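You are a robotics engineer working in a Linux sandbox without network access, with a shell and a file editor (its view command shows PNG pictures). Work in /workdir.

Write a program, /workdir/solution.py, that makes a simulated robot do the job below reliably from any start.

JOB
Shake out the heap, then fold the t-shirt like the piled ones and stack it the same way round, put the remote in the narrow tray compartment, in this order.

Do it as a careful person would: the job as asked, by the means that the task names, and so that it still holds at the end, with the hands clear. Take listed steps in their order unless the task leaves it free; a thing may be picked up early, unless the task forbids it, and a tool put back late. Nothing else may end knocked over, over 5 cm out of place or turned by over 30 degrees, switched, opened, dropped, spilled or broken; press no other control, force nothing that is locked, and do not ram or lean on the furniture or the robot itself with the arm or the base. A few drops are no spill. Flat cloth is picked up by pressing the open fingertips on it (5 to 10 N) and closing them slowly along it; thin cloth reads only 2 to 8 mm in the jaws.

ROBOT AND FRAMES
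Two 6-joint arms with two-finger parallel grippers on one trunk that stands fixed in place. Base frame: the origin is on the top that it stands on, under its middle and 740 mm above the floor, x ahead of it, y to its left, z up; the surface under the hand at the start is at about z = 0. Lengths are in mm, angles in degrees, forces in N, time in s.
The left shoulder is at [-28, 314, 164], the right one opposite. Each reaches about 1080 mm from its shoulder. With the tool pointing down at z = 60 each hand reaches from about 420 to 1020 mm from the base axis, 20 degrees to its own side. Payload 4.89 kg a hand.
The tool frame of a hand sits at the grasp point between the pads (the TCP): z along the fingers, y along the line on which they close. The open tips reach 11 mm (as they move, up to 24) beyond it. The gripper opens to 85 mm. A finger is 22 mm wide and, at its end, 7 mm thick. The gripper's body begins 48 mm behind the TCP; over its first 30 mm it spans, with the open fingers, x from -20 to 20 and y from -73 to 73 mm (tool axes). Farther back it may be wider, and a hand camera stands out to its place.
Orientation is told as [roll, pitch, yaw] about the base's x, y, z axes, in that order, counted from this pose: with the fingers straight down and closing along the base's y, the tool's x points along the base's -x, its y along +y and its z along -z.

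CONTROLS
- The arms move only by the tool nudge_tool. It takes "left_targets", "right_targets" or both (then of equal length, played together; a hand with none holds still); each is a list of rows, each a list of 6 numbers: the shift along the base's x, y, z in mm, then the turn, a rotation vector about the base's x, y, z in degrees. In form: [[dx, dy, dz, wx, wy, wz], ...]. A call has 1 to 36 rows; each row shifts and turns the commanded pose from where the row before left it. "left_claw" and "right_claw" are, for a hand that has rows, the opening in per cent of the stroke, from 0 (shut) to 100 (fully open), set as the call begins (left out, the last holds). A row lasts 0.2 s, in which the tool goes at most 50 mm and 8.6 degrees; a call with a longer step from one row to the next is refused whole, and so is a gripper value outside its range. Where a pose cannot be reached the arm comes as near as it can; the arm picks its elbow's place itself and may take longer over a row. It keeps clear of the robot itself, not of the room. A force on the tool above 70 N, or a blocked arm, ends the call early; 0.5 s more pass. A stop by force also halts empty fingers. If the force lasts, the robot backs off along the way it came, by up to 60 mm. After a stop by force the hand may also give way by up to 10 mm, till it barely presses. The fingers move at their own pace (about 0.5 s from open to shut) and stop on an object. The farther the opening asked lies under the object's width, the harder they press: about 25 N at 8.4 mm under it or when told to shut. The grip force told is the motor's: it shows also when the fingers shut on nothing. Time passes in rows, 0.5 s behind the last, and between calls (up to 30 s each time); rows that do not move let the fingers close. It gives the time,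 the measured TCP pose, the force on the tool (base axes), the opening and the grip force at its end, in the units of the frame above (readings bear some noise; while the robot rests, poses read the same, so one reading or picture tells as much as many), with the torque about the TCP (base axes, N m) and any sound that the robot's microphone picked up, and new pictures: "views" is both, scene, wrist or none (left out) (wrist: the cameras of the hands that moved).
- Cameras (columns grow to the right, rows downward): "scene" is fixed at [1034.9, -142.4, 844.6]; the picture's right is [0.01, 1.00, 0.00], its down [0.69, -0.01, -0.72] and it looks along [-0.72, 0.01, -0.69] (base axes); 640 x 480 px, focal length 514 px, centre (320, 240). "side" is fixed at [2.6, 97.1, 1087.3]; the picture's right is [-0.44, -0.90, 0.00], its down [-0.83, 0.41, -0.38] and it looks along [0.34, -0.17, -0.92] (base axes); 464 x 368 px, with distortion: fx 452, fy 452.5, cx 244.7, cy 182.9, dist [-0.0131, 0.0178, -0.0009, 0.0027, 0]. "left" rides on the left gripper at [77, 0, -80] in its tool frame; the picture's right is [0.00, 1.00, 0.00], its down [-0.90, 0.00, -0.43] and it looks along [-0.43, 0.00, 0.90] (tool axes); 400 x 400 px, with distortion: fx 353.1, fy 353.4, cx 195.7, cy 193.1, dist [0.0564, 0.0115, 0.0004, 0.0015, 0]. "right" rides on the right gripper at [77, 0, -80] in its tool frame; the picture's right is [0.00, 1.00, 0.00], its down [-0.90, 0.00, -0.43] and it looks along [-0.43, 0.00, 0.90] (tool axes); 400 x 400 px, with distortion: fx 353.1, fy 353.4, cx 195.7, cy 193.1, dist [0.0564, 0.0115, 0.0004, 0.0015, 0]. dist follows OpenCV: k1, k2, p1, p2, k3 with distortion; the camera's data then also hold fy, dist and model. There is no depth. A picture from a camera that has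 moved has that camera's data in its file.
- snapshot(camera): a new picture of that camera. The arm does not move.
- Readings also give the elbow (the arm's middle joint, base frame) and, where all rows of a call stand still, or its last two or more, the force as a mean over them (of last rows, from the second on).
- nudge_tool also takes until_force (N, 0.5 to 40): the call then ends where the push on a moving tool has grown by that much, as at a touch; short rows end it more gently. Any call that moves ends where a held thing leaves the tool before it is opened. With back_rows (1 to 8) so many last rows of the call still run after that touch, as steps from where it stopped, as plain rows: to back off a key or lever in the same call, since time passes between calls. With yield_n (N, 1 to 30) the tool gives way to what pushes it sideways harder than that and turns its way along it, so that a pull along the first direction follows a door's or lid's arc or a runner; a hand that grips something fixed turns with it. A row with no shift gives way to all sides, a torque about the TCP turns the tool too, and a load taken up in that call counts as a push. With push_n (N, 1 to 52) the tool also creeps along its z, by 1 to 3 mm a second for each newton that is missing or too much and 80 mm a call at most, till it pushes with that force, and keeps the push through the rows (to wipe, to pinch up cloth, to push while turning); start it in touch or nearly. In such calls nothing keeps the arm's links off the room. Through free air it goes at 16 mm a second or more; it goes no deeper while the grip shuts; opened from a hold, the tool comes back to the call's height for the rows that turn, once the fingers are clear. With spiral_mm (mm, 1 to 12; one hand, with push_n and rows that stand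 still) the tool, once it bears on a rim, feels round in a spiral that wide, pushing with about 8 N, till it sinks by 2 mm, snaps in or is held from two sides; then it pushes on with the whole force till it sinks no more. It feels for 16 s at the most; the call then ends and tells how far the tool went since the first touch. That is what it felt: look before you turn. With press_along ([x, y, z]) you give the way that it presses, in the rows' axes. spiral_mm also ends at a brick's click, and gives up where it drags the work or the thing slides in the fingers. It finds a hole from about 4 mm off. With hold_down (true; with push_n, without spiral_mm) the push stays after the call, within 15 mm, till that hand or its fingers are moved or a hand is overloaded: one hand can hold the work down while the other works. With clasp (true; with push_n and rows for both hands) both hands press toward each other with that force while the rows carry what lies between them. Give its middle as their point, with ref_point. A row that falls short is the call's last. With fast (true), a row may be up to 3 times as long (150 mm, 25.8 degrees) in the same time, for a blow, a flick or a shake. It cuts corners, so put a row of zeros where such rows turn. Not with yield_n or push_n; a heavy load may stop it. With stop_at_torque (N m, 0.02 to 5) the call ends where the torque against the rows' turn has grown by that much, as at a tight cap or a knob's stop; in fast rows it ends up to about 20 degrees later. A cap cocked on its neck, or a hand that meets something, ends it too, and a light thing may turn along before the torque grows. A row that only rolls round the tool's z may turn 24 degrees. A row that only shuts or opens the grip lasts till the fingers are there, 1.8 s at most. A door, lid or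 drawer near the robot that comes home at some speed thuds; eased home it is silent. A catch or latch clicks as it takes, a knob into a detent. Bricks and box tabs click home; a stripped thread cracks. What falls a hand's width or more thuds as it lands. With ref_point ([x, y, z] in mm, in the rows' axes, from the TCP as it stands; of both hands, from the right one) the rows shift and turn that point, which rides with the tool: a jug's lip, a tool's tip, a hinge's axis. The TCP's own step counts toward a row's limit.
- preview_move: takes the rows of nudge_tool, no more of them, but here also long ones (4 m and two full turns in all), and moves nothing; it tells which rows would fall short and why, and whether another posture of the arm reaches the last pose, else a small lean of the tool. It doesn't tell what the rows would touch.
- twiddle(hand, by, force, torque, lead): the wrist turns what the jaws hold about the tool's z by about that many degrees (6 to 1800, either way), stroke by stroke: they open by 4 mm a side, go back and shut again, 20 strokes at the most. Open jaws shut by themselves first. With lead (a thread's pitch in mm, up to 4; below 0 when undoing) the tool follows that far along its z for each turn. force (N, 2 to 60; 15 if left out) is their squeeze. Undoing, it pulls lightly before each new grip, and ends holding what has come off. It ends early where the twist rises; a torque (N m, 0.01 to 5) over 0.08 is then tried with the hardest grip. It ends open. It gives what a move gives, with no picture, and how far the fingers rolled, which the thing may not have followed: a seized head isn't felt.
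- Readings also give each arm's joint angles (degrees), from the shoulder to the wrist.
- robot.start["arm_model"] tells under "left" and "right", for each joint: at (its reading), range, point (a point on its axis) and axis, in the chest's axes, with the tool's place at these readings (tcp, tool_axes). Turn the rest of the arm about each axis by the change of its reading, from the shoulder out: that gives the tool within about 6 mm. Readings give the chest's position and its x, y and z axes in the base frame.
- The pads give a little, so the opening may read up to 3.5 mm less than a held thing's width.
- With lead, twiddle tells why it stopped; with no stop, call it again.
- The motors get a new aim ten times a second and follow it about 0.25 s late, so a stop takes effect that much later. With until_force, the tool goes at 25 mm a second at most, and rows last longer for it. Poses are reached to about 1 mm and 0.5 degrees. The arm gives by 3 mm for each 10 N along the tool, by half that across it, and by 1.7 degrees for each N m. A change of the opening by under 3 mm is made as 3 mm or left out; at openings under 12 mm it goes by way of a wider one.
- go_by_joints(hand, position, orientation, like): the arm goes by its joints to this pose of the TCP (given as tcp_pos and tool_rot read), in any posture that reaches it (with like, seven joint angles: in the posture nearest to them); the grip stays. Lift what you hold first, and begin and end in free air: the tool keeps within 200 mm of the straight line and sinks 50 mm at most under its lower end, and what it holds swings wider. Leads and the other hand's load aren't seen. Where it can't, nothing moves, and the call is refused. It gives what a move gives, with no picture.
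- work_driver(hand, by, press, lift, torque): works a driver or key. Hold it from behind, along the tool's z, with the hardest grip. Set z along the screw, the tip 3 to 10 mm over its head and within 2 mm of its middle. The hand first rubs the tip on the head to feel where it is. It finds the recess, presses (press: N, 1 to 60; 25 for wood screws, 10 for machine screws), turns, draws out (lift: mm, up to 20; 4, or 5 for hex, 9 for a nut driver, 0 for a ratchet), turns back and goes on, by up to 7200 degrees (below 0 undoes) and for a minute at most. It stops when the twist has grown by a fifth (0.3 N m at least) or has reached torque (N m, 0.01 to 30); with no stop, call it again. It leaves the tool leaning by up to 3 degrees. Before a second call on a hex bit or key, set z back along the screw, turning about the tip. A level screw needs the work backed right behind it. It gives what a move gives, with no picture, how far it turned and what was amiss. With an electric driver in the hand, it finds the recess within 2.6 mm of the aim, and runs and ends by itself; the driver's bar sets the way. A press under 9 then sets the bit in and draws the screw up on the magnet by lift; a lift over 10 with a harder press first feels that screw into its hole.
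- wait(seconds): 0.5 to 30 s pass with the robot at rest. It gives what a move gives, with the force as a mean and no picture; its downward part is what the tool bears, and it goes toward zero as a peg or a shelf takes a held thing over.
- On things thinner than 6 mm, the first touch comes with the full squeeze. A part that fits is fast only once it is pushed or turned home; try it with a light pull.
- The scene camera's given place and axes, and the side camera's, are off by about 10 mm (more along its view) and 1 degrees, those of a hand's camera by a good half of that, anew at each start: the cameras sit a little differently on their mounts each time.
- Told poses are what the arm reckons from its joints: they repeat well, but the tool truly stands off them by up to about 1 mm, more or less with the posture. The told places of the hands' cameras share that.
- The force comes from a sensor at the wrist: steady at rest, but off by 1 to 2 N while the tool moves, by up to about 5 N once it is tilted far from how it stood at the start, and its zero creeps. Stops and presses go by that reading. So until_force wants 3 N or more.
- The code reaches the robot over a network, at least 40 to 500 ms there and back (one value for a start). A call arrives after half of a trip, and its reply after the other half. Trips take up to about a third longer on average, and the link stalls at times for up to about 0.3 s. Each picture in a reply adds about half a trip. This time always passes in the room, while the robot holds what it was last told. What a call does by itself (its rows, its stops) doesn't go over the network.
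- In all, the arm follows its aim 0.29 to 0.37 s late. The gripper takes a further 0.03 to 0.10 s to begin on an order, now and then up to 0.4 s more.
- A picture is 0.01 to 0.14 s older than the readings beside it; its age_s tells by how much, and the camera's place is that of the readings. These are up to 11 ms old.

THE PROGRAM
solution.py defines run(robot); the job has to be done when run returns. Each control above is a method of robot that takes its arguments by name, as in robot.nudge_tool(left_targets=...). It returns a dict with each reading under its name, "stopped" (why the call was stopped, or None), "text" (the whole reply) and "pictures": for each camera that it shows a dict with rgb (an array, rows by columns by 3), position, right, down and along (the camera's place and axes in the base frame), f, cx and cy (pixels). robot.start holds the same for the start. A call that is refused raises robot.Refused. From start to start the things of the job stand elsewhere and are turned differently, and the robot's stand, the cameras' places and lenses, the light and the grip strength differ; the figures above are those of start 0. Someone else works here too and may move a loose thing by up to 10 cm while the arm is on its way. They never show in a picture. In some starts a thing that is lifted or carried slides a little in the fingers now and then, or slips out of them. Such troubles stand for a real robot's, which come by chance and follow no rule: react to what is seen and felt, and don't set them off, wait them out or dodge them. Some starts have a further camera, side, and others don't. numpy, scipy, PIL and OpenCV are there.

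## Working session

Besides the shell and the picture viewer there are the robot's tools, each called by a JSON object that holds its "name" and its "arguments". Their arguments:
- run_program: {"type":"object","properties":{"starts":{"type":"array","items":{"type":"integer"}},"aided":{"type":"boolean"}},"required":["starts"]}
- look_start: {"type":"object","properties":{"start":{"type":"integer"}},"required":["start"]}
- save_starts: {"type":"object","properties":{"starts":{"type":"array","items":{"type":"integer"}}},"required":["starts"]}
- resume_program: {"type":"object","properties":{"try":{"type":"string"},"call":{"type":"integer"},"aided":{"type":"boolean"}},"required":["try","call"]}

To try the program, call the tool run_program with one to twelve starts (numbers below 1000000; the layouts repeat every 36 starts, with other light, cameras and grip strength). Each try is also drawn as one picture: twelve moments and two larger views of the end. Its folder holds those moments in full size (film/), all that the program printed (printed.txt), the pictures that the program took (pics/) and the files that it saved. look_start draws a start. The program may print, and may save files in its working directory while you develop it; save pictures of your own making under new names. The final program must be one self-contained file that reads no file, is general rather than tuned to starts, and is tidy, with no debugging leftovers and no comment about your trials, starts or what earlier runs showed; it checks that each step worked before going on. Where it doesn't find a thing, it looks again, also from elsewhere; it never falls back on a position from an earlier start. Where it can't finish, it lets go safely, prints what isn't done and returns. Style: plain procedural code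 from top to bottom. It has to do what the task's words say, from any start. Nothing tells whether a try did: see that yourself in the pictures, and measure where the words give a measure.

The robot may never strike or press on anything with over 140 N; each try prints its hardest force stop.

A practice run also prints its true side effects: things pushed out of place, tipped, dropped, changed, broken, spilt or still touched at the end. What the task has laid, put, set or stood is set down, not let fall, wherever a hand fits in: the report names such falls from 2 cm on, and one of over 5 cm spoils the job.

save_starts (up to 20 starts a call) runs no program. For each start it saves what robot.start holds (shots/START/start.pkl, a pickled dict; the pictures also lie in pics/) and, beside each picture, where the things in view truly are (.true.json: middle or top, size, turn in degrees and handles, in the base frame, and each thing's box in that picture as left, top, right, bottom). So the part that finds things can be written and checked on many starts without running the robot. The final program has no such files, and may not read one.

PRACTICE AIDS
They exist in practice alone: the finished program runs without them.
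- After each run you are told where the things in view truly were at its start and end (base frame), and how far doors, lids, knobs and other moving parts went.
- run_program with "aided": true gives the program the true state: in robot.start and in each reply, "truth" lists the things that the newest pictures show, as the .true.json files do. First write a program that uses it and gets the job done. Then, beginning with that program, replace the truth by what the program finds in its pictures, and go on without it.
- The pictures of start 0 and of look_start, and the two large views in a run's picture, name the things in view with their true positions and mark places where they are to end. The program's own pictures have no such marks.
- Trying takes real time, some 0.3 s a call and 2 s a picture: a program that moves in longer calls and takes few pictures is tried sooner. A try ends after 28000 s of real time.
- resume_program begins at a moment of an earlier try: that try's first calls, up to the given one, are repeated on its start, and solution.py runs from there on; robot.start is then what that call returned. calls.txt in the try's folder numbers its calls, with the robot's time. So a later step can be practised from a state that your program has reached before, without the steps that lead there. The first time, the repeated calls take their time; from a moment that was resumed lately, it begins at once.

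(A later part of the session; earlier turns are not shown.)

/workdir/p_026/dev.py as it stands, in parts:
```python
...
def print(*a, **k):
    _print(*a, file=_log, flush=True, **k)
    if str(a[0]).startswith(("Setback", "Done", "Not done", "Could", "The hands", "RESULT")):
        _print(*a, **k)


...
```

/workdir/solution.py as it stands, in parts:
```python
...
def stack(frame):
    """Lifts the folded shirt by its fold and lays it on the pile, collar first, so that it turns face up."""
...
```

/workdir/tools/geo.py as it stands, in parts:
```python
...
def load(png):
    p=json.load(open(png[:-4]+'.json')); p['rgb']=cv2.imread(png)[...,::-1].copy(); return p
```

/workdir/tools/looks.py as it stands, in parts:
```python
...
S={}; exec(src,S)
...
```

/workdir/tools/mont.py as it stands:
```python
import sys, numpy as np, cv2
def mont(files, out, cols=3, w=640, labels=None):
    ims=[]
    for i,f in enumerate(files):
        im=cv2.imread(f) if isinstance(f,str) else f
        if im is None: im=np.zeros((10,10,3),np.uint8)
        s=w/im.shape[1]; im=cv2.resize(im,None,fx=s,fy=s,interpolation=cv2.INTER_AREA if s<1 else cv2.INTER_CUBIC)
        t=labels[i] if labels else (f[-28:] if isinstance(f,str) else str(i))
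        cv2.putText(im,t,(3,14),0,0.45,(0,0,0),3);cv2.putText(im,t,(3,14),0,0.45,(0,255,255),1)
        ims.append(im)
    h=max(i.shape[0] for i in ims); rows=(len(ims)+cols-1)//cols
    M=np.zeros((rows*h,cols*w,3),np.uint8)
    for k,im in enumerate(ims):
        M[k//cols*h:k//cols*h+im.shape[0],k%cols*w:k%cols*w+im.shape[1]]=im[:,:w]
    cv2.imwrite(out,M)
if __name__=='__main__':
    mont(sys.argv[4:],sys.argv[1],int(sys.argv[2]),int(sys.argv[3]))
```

```bash
cd /workdir; cp solution.py solution_027.py; ls runs/027_start98/pics | tail -8; cat runs/027_start98/pics/$(ls runs/027_start98/pics | grep json | tail -1); cat > tools/verify.py <<'E'
# verify.py out run truthtable : last overhead picture of each run, registered on the tray's true place
import sys,glob,json,numpy as np,cv2; sys.path.insert(0,'/workdir/tools')
from looks import S
from mont import mont
import geo
ims=[];lab=[]
for line in open(sys.argv[3]):
    s,px,py,pa,tx,ty,ta,nx,ny,cx,cy,rx,ry,ra=map(float,line.split()); r='runs/%s_start%d'%(sys.argv[2],s)
    pics=[geo.load(f) for f in sorted(glob.glob(r+'/pics/*_left.png'))[-4:]]
    p=dict([q for q in pics if q['position'][2]>540][-1],hand='left'); S['state']['mount']={'left':np.zeros(6)}
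    true=np.array([tx,ty,ta-90]); t=true.copy()
    for reach,count in (((20,20,3),(21,21,7)),((2,2,.6),(9,9,5))):
        st=np.stack(np.meshgrid(*map(np.linspace,-np.array(reach),reach,count)),-1).reshape(-1,3); fr=t+st; t=fr[S['rim_contrast'](p,fr).argmax()]
    pile=np.array([px,py,pa-90]); seen=np.r_[S['placed'](S['local'](pile[:2],true),t),pile[2]+t[2]-true[2]]
    g=np.stack(np.meshgrid(np.arange(-150,230,1.),np.arange(-140,140,1.),indexing='ij'),-1)
    col=np.nan_to_num(S['colours_at'](p,S['placed'](g,seen),58)); R,G,B=np.moveaxis(col,-1,0)
    m=cv2.morphologyEx(((G-R)/(G+R+20)>0.17).astype(np.uint8),cv2.MORPH_OPEN,np.ones((3,3)))
    c=max(cv2.findContours(m,0,1)[0],key=cv2.contourArea); uv=g[cv2.drawContours(np.zeros_like(m),[c],-1,1,-1)>0]; u,v=uv.T
    prof=[np.array([np.max(a,where=np.abs(b-k)<2,initial=0) for k in np.linspace(-h,h,40)]) for a,b,h in ((-u,v,60),(u,v,60),(-v,u,80),(v,u,80))]
    med=np.array([np.median(q) for q in prof]); ext=np.array([-u.min(),u.max(),-v.min(),v.max()])
    print('%4d size(median edges) %d x %d  extent %d x %d | edges vs pile'%(s,med[0]+med[1],med[2]+med[3],ext[0]+ext[1],ext[2]+ext[3]),np.round(med-[114.5,114.5,94.5,94.5]).astype(int),'| out of own edge',np.round(ext-med).astype(int),'| true neck',np.round(S['local'](np.array([nx,ny]),pile)).astype(int),'| remote off',np.round(S['local'](np.array([rx,ry]),np.r_[cx,cy,ta-90])).astype(int),'turn',ra-ta)
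    im=np.clip(col*150/np.median(col[70:230,70:210,1]),0,255).astype(np.uint8)[...,::-1].copy()
    cv2.rectangle(im,(140-94,150-114),(140+94,150+114),(0,0,255),1); ims.append(im); lab.append('start %d'%s)
mont(ims,sys.argv[1],6,320,lab)
E
cat > /tmp/t027.txt <<'E'
94 307 230 92 342 229 92 195 221 477 232 477 235 92
95 296 272 74 328 260 73 196 290 457 220 457 220 72
98 298 261 85 332 254 84 191 261 466 241 467 240 84
100 291 243 69 322 228 68 189 290 447 178 448 176 68
101 314 209 92 348 207 91 204 215 483 209 484 208 90
102 306 213 99 341 216 99 191 187 474 236 477 234 98
106 299 264 78 331 254 77 197 264 463 223 464 222 77
107 318 295 86 352 290 86 212 312 486 279 488 279 86
76 301 269 93 336 268 93 197 262 470 275 472 274 93
85 312 213 98 347 215 97 204 186 481 231 484 231 97
88 304 255 80 337 246 79 202 279 469 220 471 219 79
97 289 262 80 322 253 79 177 291 454 228 454 229 79
E
python3 tools/verify.py /tmp/v.png 027 /tmp/t027.txt
```

```text
179_right.json
179_right.png
189_left.json
189_left.png
192_left.json
192_left.png
194_left.json
194_left.png
{"position": [478.3, 239.1, 389.6], "right": [-0.0019, 1.0, -0.0013], "down": [1.0, 0.0019, 0.0055], "along": [0.0055, -0.0013, -1.0], "f": 353.1, "cx": 195.7, "cy": 193.1, "fy": 353.4, "dist": [0.0564, 0.0115, 0.0004, 0.0015, 0], "model": "radial", "age_s": 0.023}  94 size(median edges) 228 x 177  extent 234 x 185 | edges vs pile [-6  4 -6 -6] | out of own edge [3 3 2 5] | true neck [-112   -5] | remote off [0 3] turn 0.0
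  95 size(median edges) 220 x 181  extent 234 x 188 | edges vs pile [-24  14  -4  -4] | out of own edge [13  1  4  3] | true neck [-101  -10] | remote off [0 0] turn -1.0
  98 size(median edges) 218 x 190  extent 230 x 196 | edges vs pile [-13   2  -4   5] | out of own edge [10  1  2  4] | true neck [-107   -9] | remote off [ 1 -1] turn 0.0
 100 size(median edges) 227 x 188  extent 241 x 197 | edges vs pile [-4  2 -3  2] | out of own edge [12  2  4  4] | true neck [-112    7] | remote off [ 2 -1] turn 0.0
 101 size(median edges) 227 x 175  extent 239 x 183 | edges vs pile [-8  6 -6 -8] | out of own edge [10  2  5  3] | true neck [-110   10] | remote off [ 1 -1] turn -1.0
 102 size(median edges) 232 x 193  extent 238 x 202 | edges vs pile [0 4 4 0] | out of own edge [4 2 4 6] | true neck [-118   -8] | remote off [ 3 -2] turn -1.0
 106 size(median edges) 214 x 197  extent 231 x 207 | edges vs pile [-22   8  -2  10] | out of own edge [14  3  8  2] | true neck [-100  -21] | remote off [ 1 -1] turn 0.0
 107 size(median edges) 221 x 182  extent 234 x 189 | edges vs pile [ -5  -2 -14   8] | out of own edge [10  3  3  4] | true neck [-107   10] | remote off [2 0] turn 0.0
  76 size(median edges) 219 x 198  extent 225 x 209 | edges vs pile [-14   4   5   4] | out of own edge [5 1 6 5] | true neck [-104   -2] | remote off [ 2 -1] turn 0.0
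  85 size(median edges) 240 x 199  extent 249 x 206 | edges vs pile [-6 16  2  8] | out of own edge [8 1 5 2] | true neck [-111  -12] | remote off [3 0] turn 0.0
  88 size(median edges) 221 x 177  extent 234 x 184 | edges vs pile [-12   5 -10  -2] | out of own edge [7 6 3 4] | true neck [-105    6] | remote off [ 2 -1] turn 0.0
  97 size(median edges) 223 x 180  extent 233 x 186 | edges vs pile [-8  3 -8 -1] | out of own edge [9 0 2 4] | true neck [-115    9] | remote off [0 1] turn 0.0
```

View /tmp/v.png

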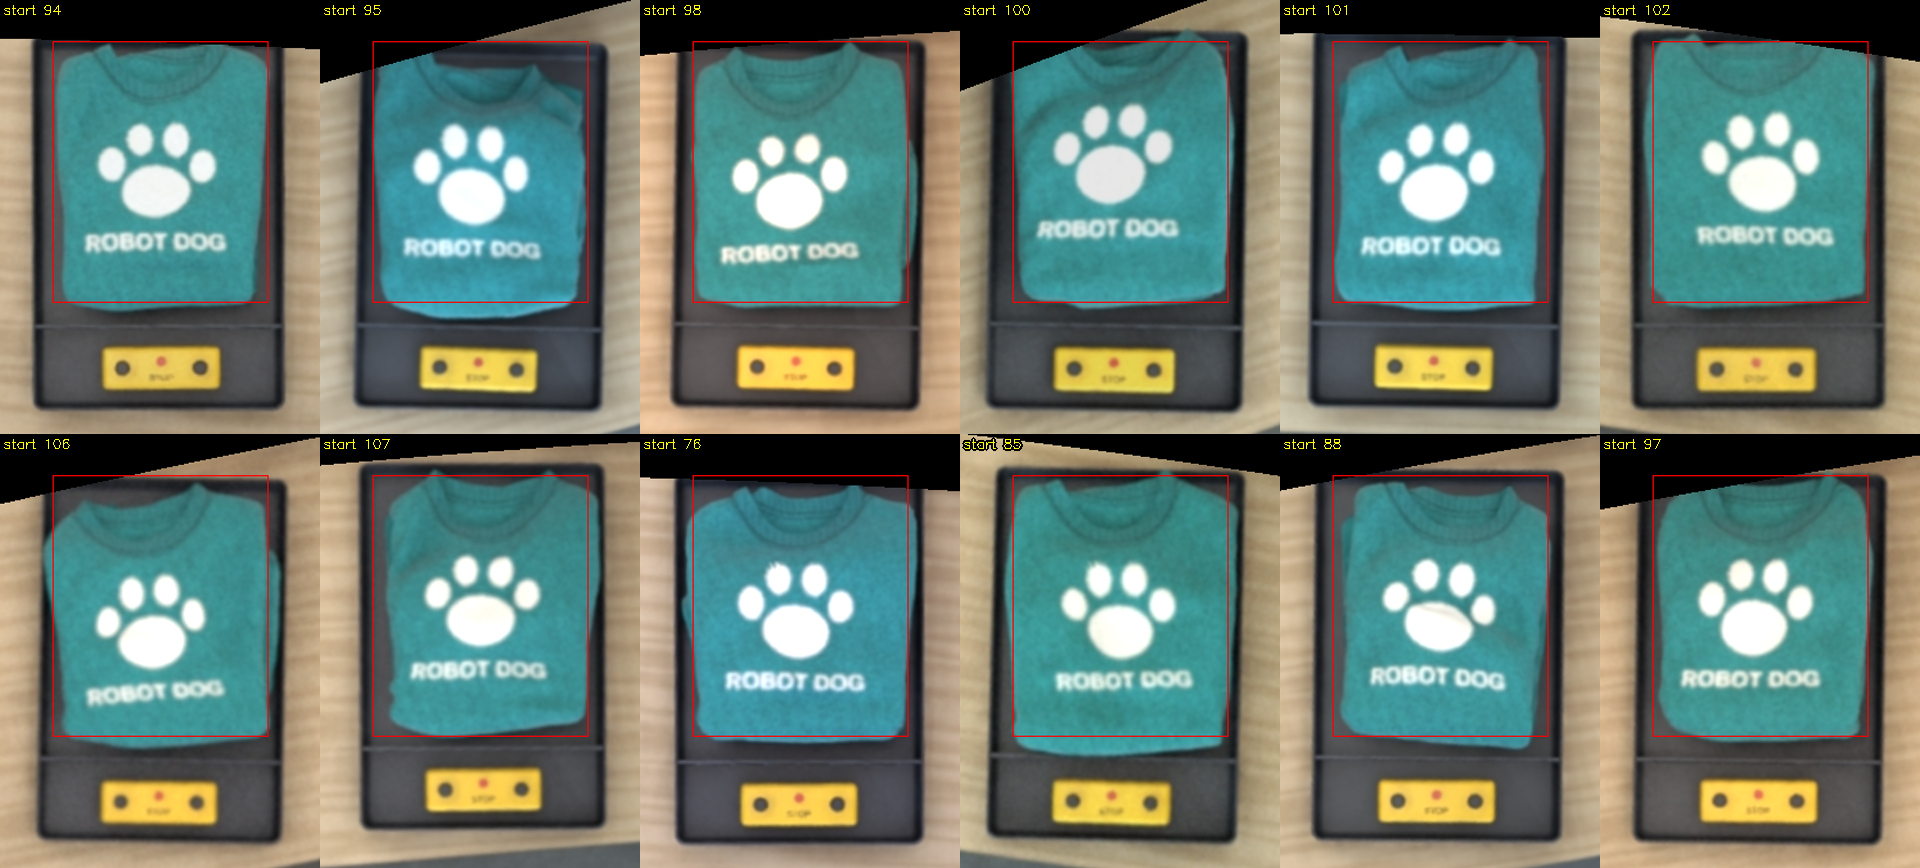

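```bash
cd /workdir; sed -i "s/p=dict(\[q for q in pics if q\['position'\]\[2\]>540\]\[-1\],hand='left')/p=dict(min([q for q in pics[-3:] if q['position'][2]>540],key=lambda q:q['position'][0]),hand='left')/" tools/verify.py; python3 tools/verify.py /tmp/v.png 027 /tmp/t027.txt; cat > tools/seq.py <<'E'
# seq.py out w cols hand runs... : rectified overhead pictures of a run without logs
import sys,glob,numpy as np,cv2; sys.path.insert(0,'/workdir/tools')
from looks import S
from mont import mont
import geo
out,w,cols,hand=sys.argv[1],int(sys.argv[2]),int(sys.argv[3]),sys.argv[4]; ims=[];lab=[]
S['state']['mount']={hand:np.zeros(6)}
box=(120,600,-480,120,4) if hand=='right' else (130,470,90,420,58)
g=np.stack(np.meshgrid(np.arange(box[0],box[1],1.),np.arange(box[2],box[3],1.),indexing='ij'),-1)
for r in sys.argv[5:]:
    prev=None
    for f in sorted(glob.glob(r+'/pics/*_%s.png'%hand)):
        k=int(f.split('/')[-1][:3]); p=dict(geo.load(f),hand=hand)
        if k<36 or p['position'][2]<540 or hand=='right' and p['position'][1]<-300: continue
        if hand=='left' and prev and k-prev<5: prev=k; continue
        prev=k
        im=np.nan_to_num(S['colours_at'](p,g,box[4])); ims.append((255*(np.clip(im,0,255)/255)**0.75).astype(np.uint8)[...,::-1].copy()); lab.append('%s c%d'%(r.split('start')[1],k))
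    while len(ims)%cols: ims.append(np.zeros_like(ims[0])); lab.append('')
mont(ims,out,cols,w,lab)
E
python3 tools/seq.py /tmp/s.png 225 9 left runs/027_start{88,107,94,100}
```

```text
  94 size(median edges) 227 x 177  extent 241 x 185 | edges vs pile [-6  4 -6 -6] | out of own edge [10  4  2  6] | true neck [-112   -5] | remote off [0 3] turn 0.0
  95 size(median edges) 221 x 183  extent 235 x 191 | edges vs pile [-22  14  -2  -4] | out of own edge [13  1  5  3] | true neck [-101  -10] | remote off [0 0] turn -1.0
  98 size(median edges) 221 x 190  extent 234 x 197 | edges vs pile [-12   4  -4   4] | out of own edge [12  1  2  5] | true neck [-107   -9] | remote off [ 1 -1] turn 0.0
 100 size(median edges) 236 x 188  extent 248 x 197 | edges vs pile [ 4  4 -2  1] | out of own edge [9 3 6 4] | true neck [-112    7] | remote off [ 2 -1] turn 0.0
 101 size(median edges) 227 x 175  extent 239 x 183 | edges vs pile [-8  6 -6 -8] | out of own edge [11  1  5  3] | true neck [-110   10] | remote off [ 1 -1] turn -1.0
 102 size(median edges) 234 x 193  extent 243 x 202 | edges vs pile [2 4 4 1] | out of own edge [6 3 3 6] | true neck [-118   -8] | remote off [ 3 -2] turn -1.0
 106 size(median edges) 216 x 199  extent 235 x 208 | edges vs pile [-21   8   0  10] | out of own edge [16  3  6  2] | true neck [-100  -21] | remote off [ 1 -1] turn 0.0
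 107 size(median edges) 222 x 184  extent 235 x 188 | edges vs pile [-16  10 -14  10] | out of own edge [10  3  2  2] | true neck [-107   10] | remote off [2 0] turn 0.0
  76 size(median edges) 218 x 199  extent 228 x 208 | edges vs pile [-15   4   4   6] | out of own edge [10  0  5  4] | true neck [-104   -2] | remote off [ 2 -1] turn 0.0
  85 size(median edges) 238 x 199  extent 253 x 204 | edges vs pile [-8 16  4  6] | out of own edge [13  2  4  1] | true neck [-111  -12] | remote off [3 0] turn 0.0
  88 size(median edges) 221 x 176  extent 233 x 184 | edges vs pile [-10   2 -12  -2] | out of own edge [4 8 5 3] | true neck [-105    6] | remote off [ 2 -1] turn 0.0
  97 size(median edges) 227 x 180  extent 237 x 187 | edges vs pile [-4  2 -8 -2] | out of own edge [8 2 3 4] | true neck [-115    9] | remote off [0 1] turn 0.0
```

View /tmp/s.png

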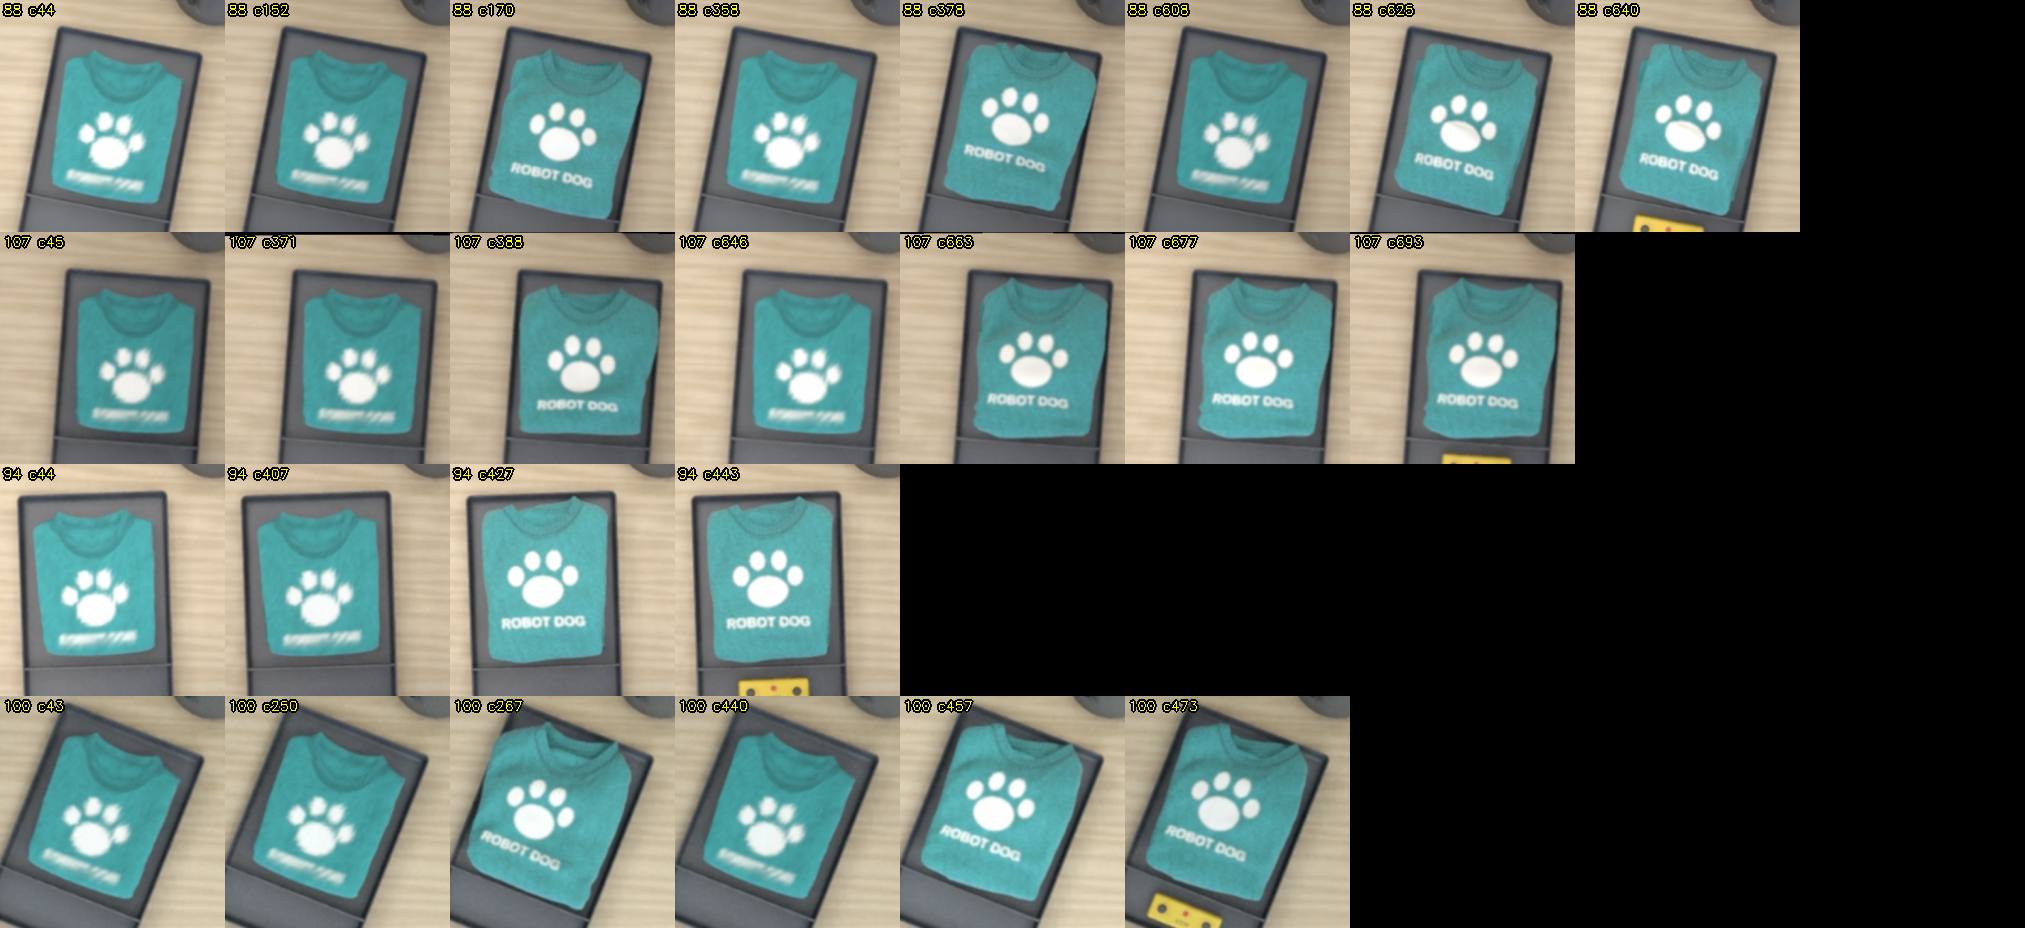

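View /tmp/v.png

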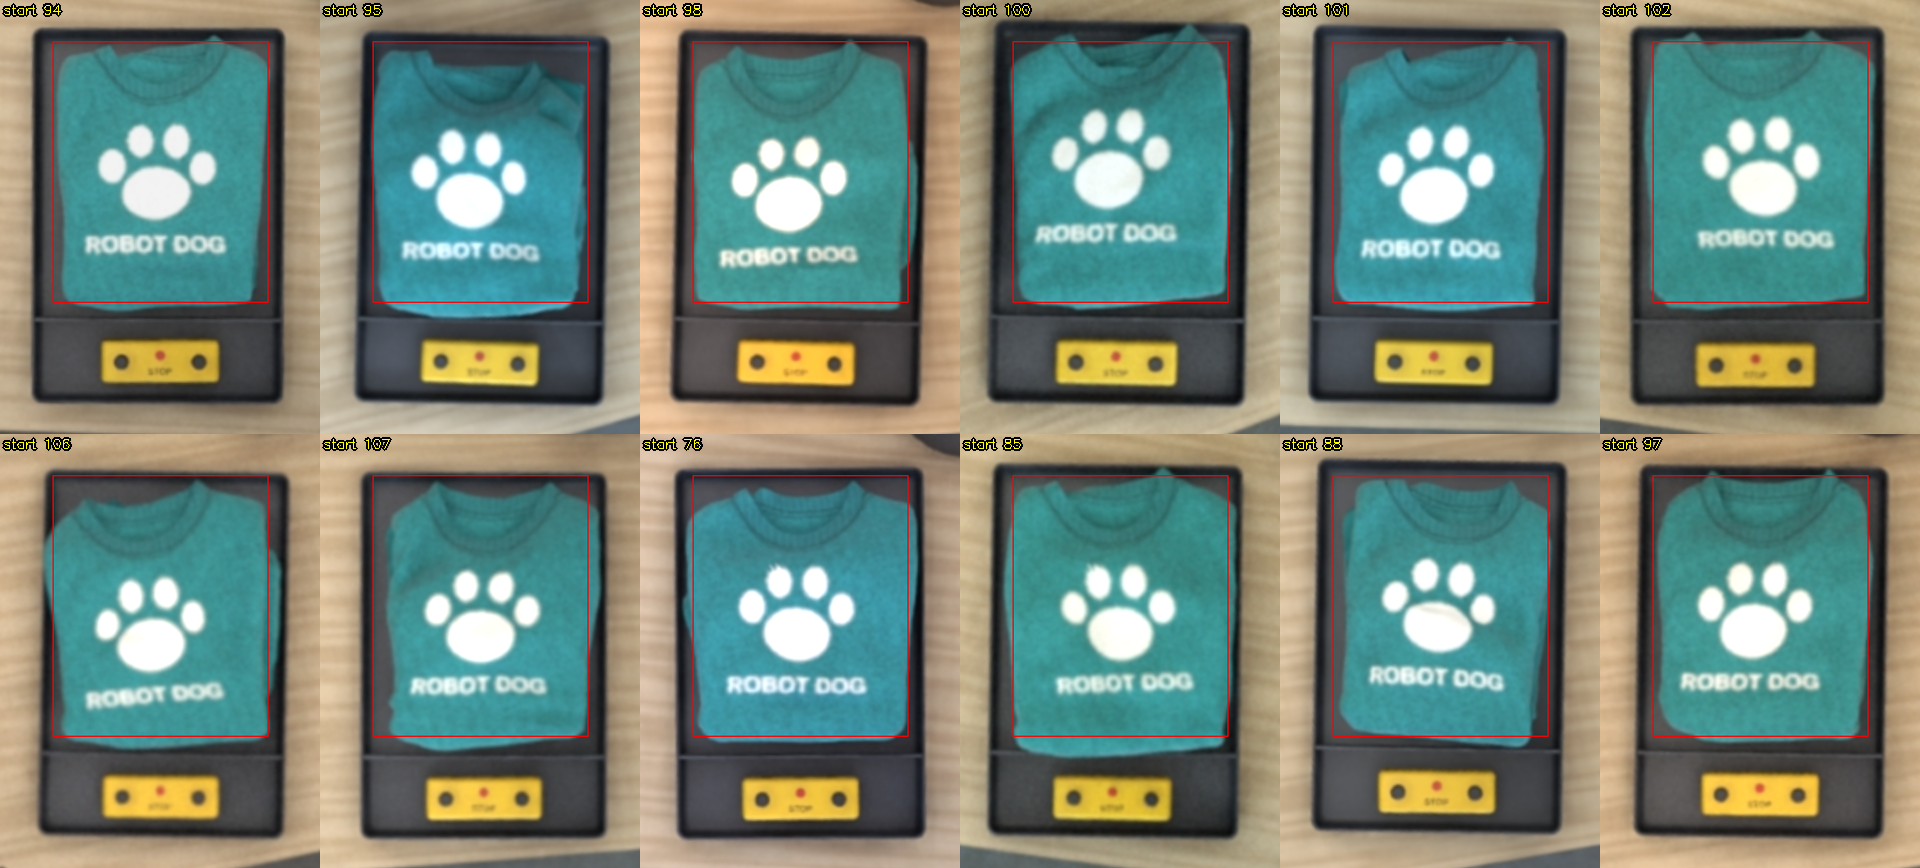

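```bash
cd /workdir; python3 tools/seq.py /tmp/s.png 180 11 right runs/027_start{107,94}; python3 tools/seq.py /tmp/s2.png 180 11 right runs/027_start{88,100}
```

```text
(no output)
```

View /tmp/s.png

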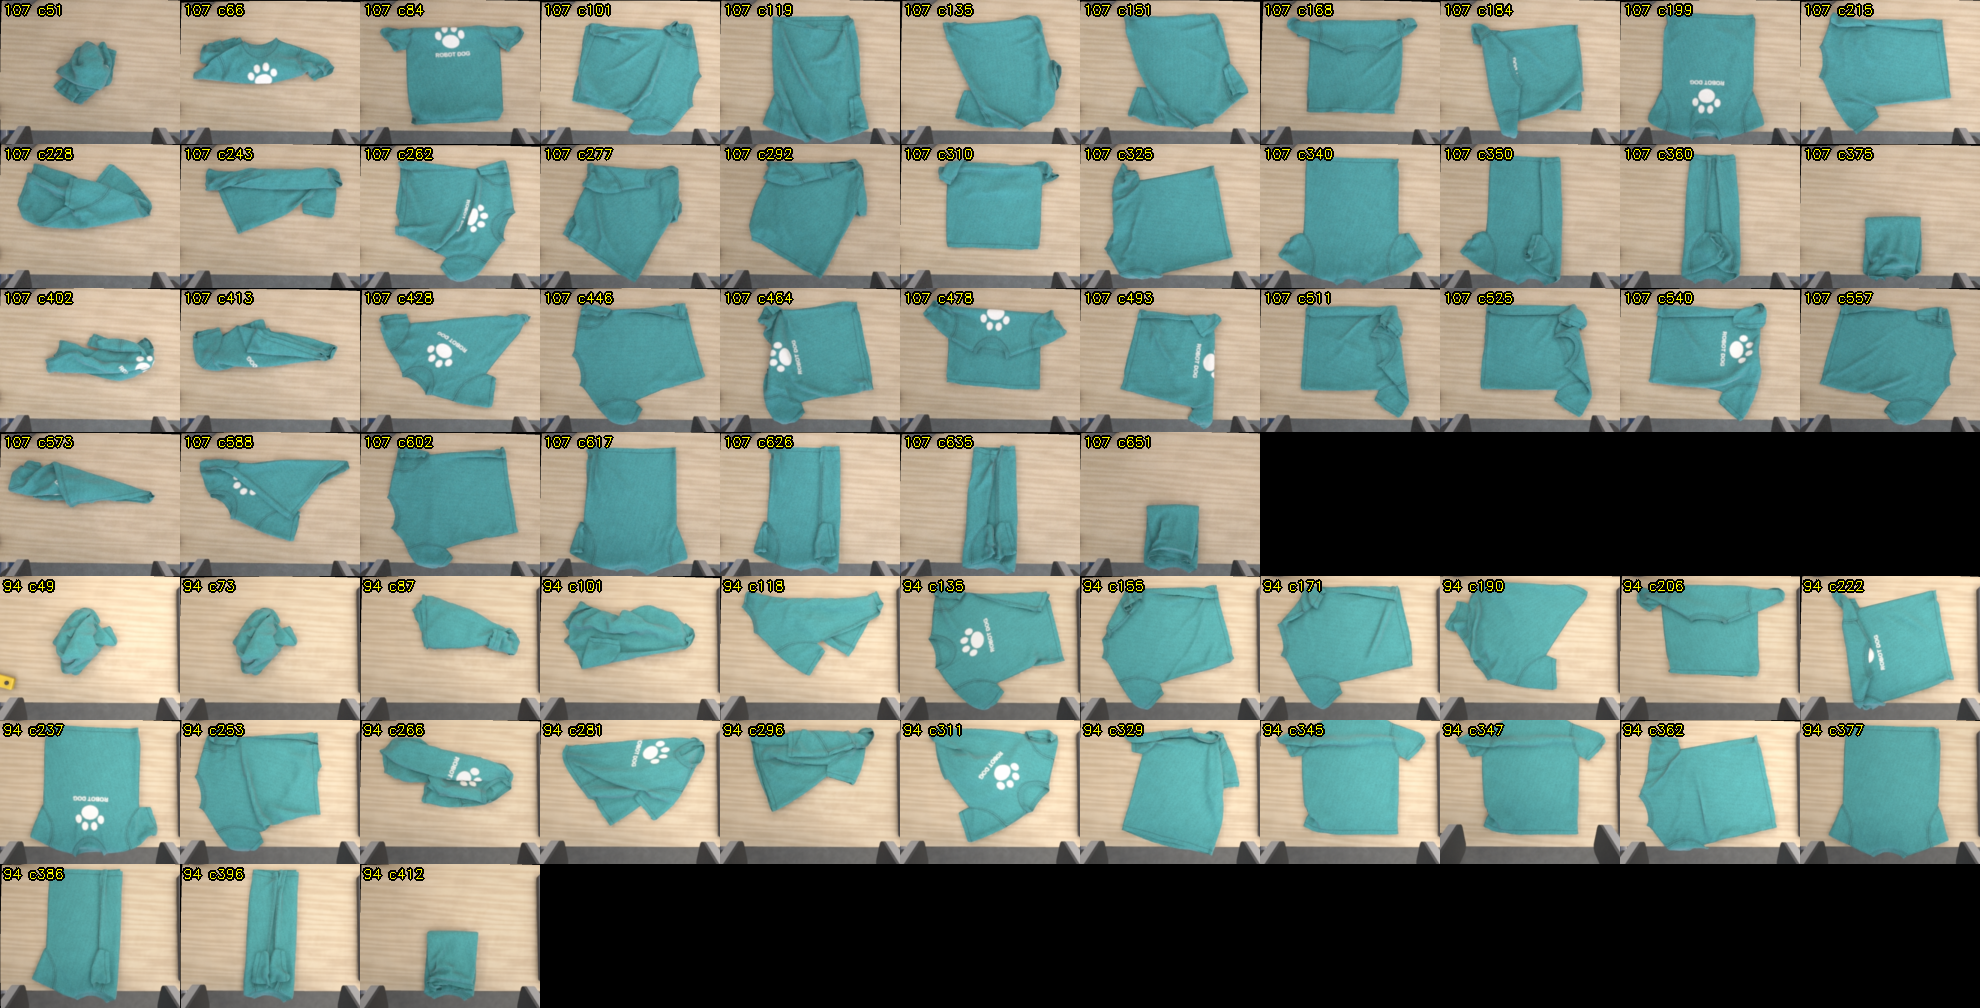

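View /tmp/s2.png

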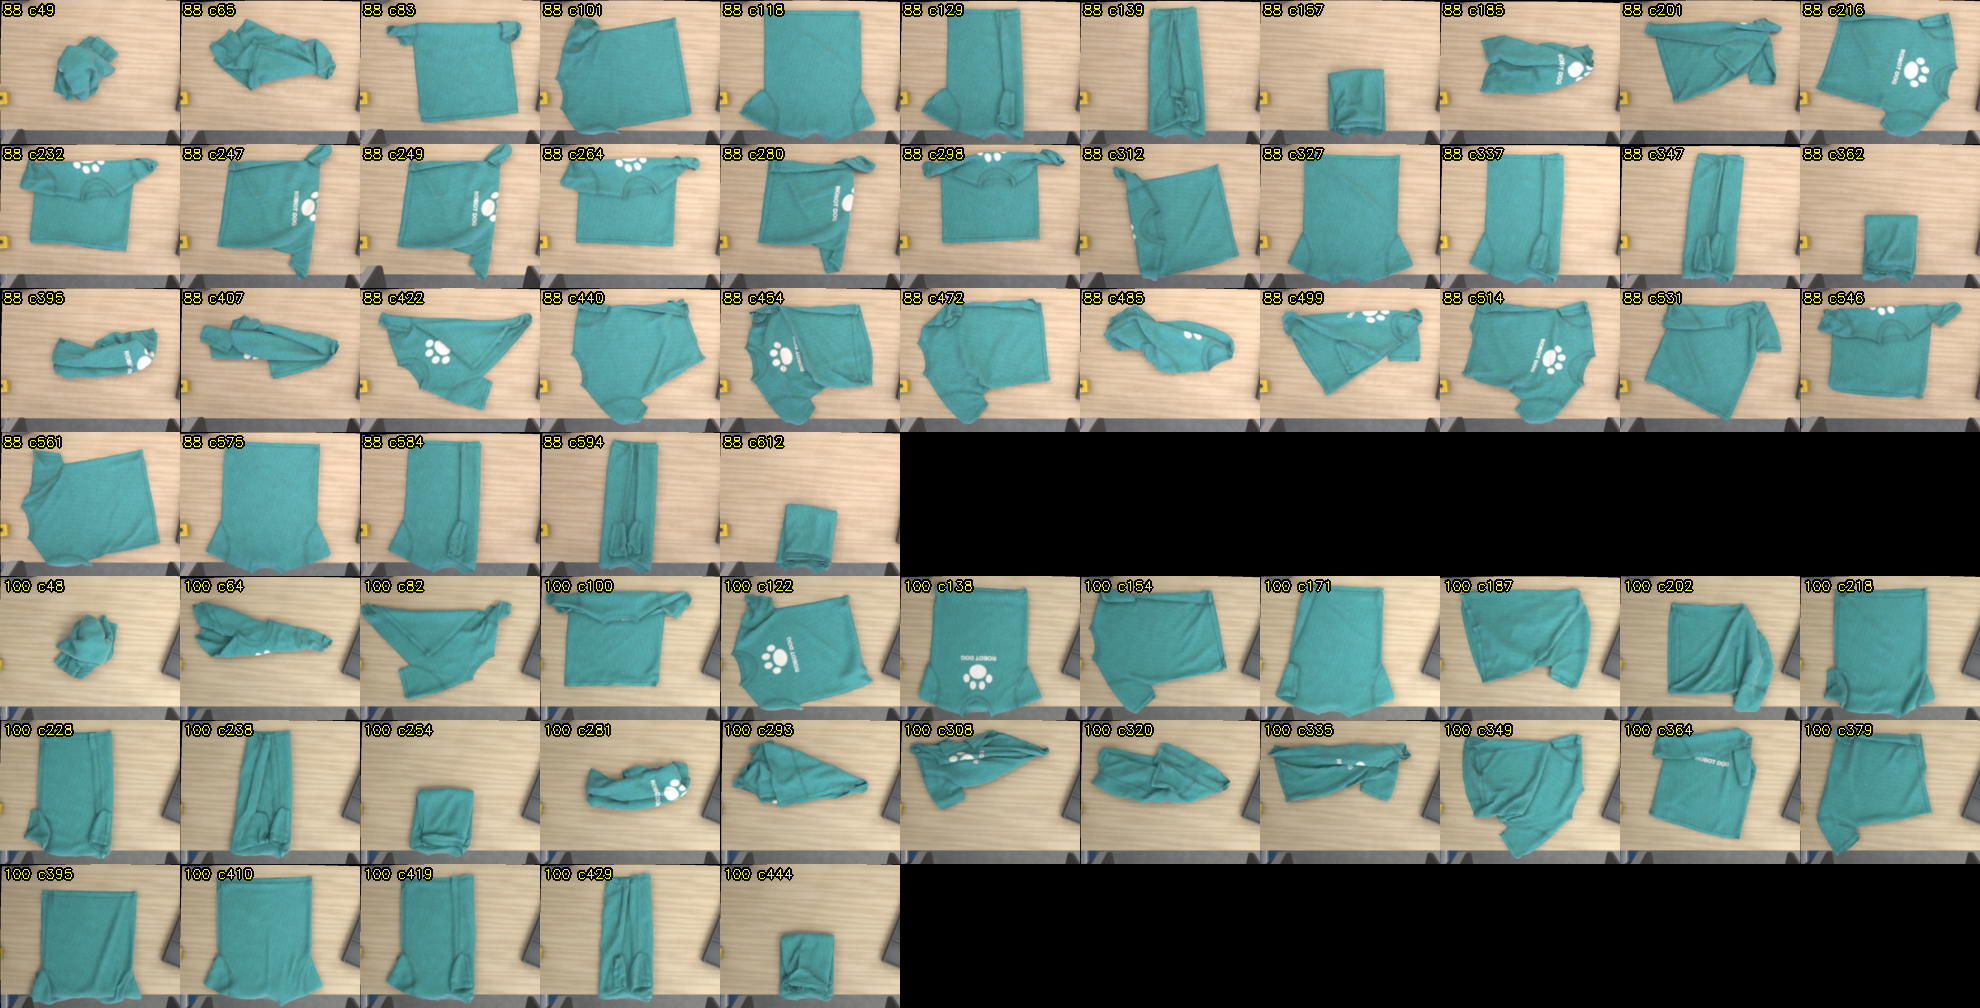

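```bash
cd /workdir && cmp solution.py solution_027.py && echo same && wc -l solution.py && ls && grep -nE "open\(|imwrite|pickle|truth|DEBUG|np\.save|np\.load" solution.py; sed -n 1,80p tools/verify.py
```

```text
same
1346 solution.py
__pycache__
mk.sh
p
p_025
p_026
p_old
pics
runs
shots
solution.py
solution_027.py
src
start0
tools
viz
# verify.py out run truthtable : last overhead picture of each run, registered on the tray's true place
import sys,glob,json,numpy as np,cv2; sys.path.insert(0,'/workdir/tools')
from looks import S
from mont import mont
import geo
ims=[];lab=[]
for line in open(sys.argv[3]):
    s,px,py,pa,tx,ty,ta,nx,ny,cx,cy,rx,ry,ra=map(float,line.split()); r='runs/%s_start%d'%(sys.argv[2],s)
    pics=[geo.load(f) for f in sorted(glob.glob(r+'/pics/*_left.png'))[-4:]]
    p=dict(min([q for q in pics[-3:] if q['position'][2]>540],key=lambda q:q['position'][0]),hand='left'); S['state']['mount']={'left':np.zeros(6)}
    true=np.array([tx,ty,ta-90]); t=true.copy()
    for reach,count in (((20,20,3),(21,21,7)),((2,2,.6),(9,9,5))):
        st=np.stack(np.meshgrid(*map(np.linspace,-np.array(reach),reach,count)),-1).reshape(-1,3); fr=t+st; t=fr[S['rim_contrast'](p,fr).argmax()]
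    pile=np.array([px,py,pa-90]); seen=np.r_[S['placed'](S['local'](pile[:2],true),t),pile[2]+t[2]-true[2]]
    g=np.stack(np.meshgrid(np.arange(-150,230,1.),np.arange(-140,140,1.),indexing='ij'),-1)
    col=np.nan_to_num(S['colours_at'](p,S['placed'](g,seen),58)); R,G,B=np.moveaxis(col,-1,0)
    m=cv2.morphologyEx(((G-R)/(G+R+20)>0.17).astype(np.uint8),cv2.MORPH_OPEN,np.ones((3,3)))
    c=max(cv2.findContours(m,0,1)[0],key=cv2.contourArea); uv=g[cv2.drawContours(np.zeros_like(m),[c],-1,1,-1)>0]; u,v=uv.T
    prof=[np.array([np.max(a,where=np.abs(b-k)<2,initial=0) for k in np.linspace(-h,h,40)]) for a,b,h in ((-u,v,60),(u,v,60),(-v,u,80),(v,u,80))]
    med=np.array([np.median(q) for q in prof]); ext=np.array([-u.min(),u.max(),-v.min(),v.max()])
    print('%4d size(median edges) %d x %d  extent %d x %d | edges vs pile'%(s,med[0]+med[1],med[2]+med[3],ext[0]+ext[1],ext[2]+ext[3]),np.round(med-[114.5,114.5,94.5,94.5]).astype(int),'| out of own edge',np.round(ext-med).astype(int),'| true neck',np.round(S['local'](np.array([nx,ny]),pile)).astype(int),'| remote off',np.round(S['local'](np.array([rx,ry]),np.r_[cx,cy,ta-90])).astype(int),'turn',ra-ta)
    im=np.clip(col*150/np.median(col[70:230,70:210,1]),0,255).astype(np.uint8)[...,::-1].copy()
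    cv2.rectangle(im,(140-94,150-114),(140+94,150+114),(0,0,255),1); ims.append(im); lab.append('start %d'%s)
mont(ims,sys.argv[1],6,320,lab)
```

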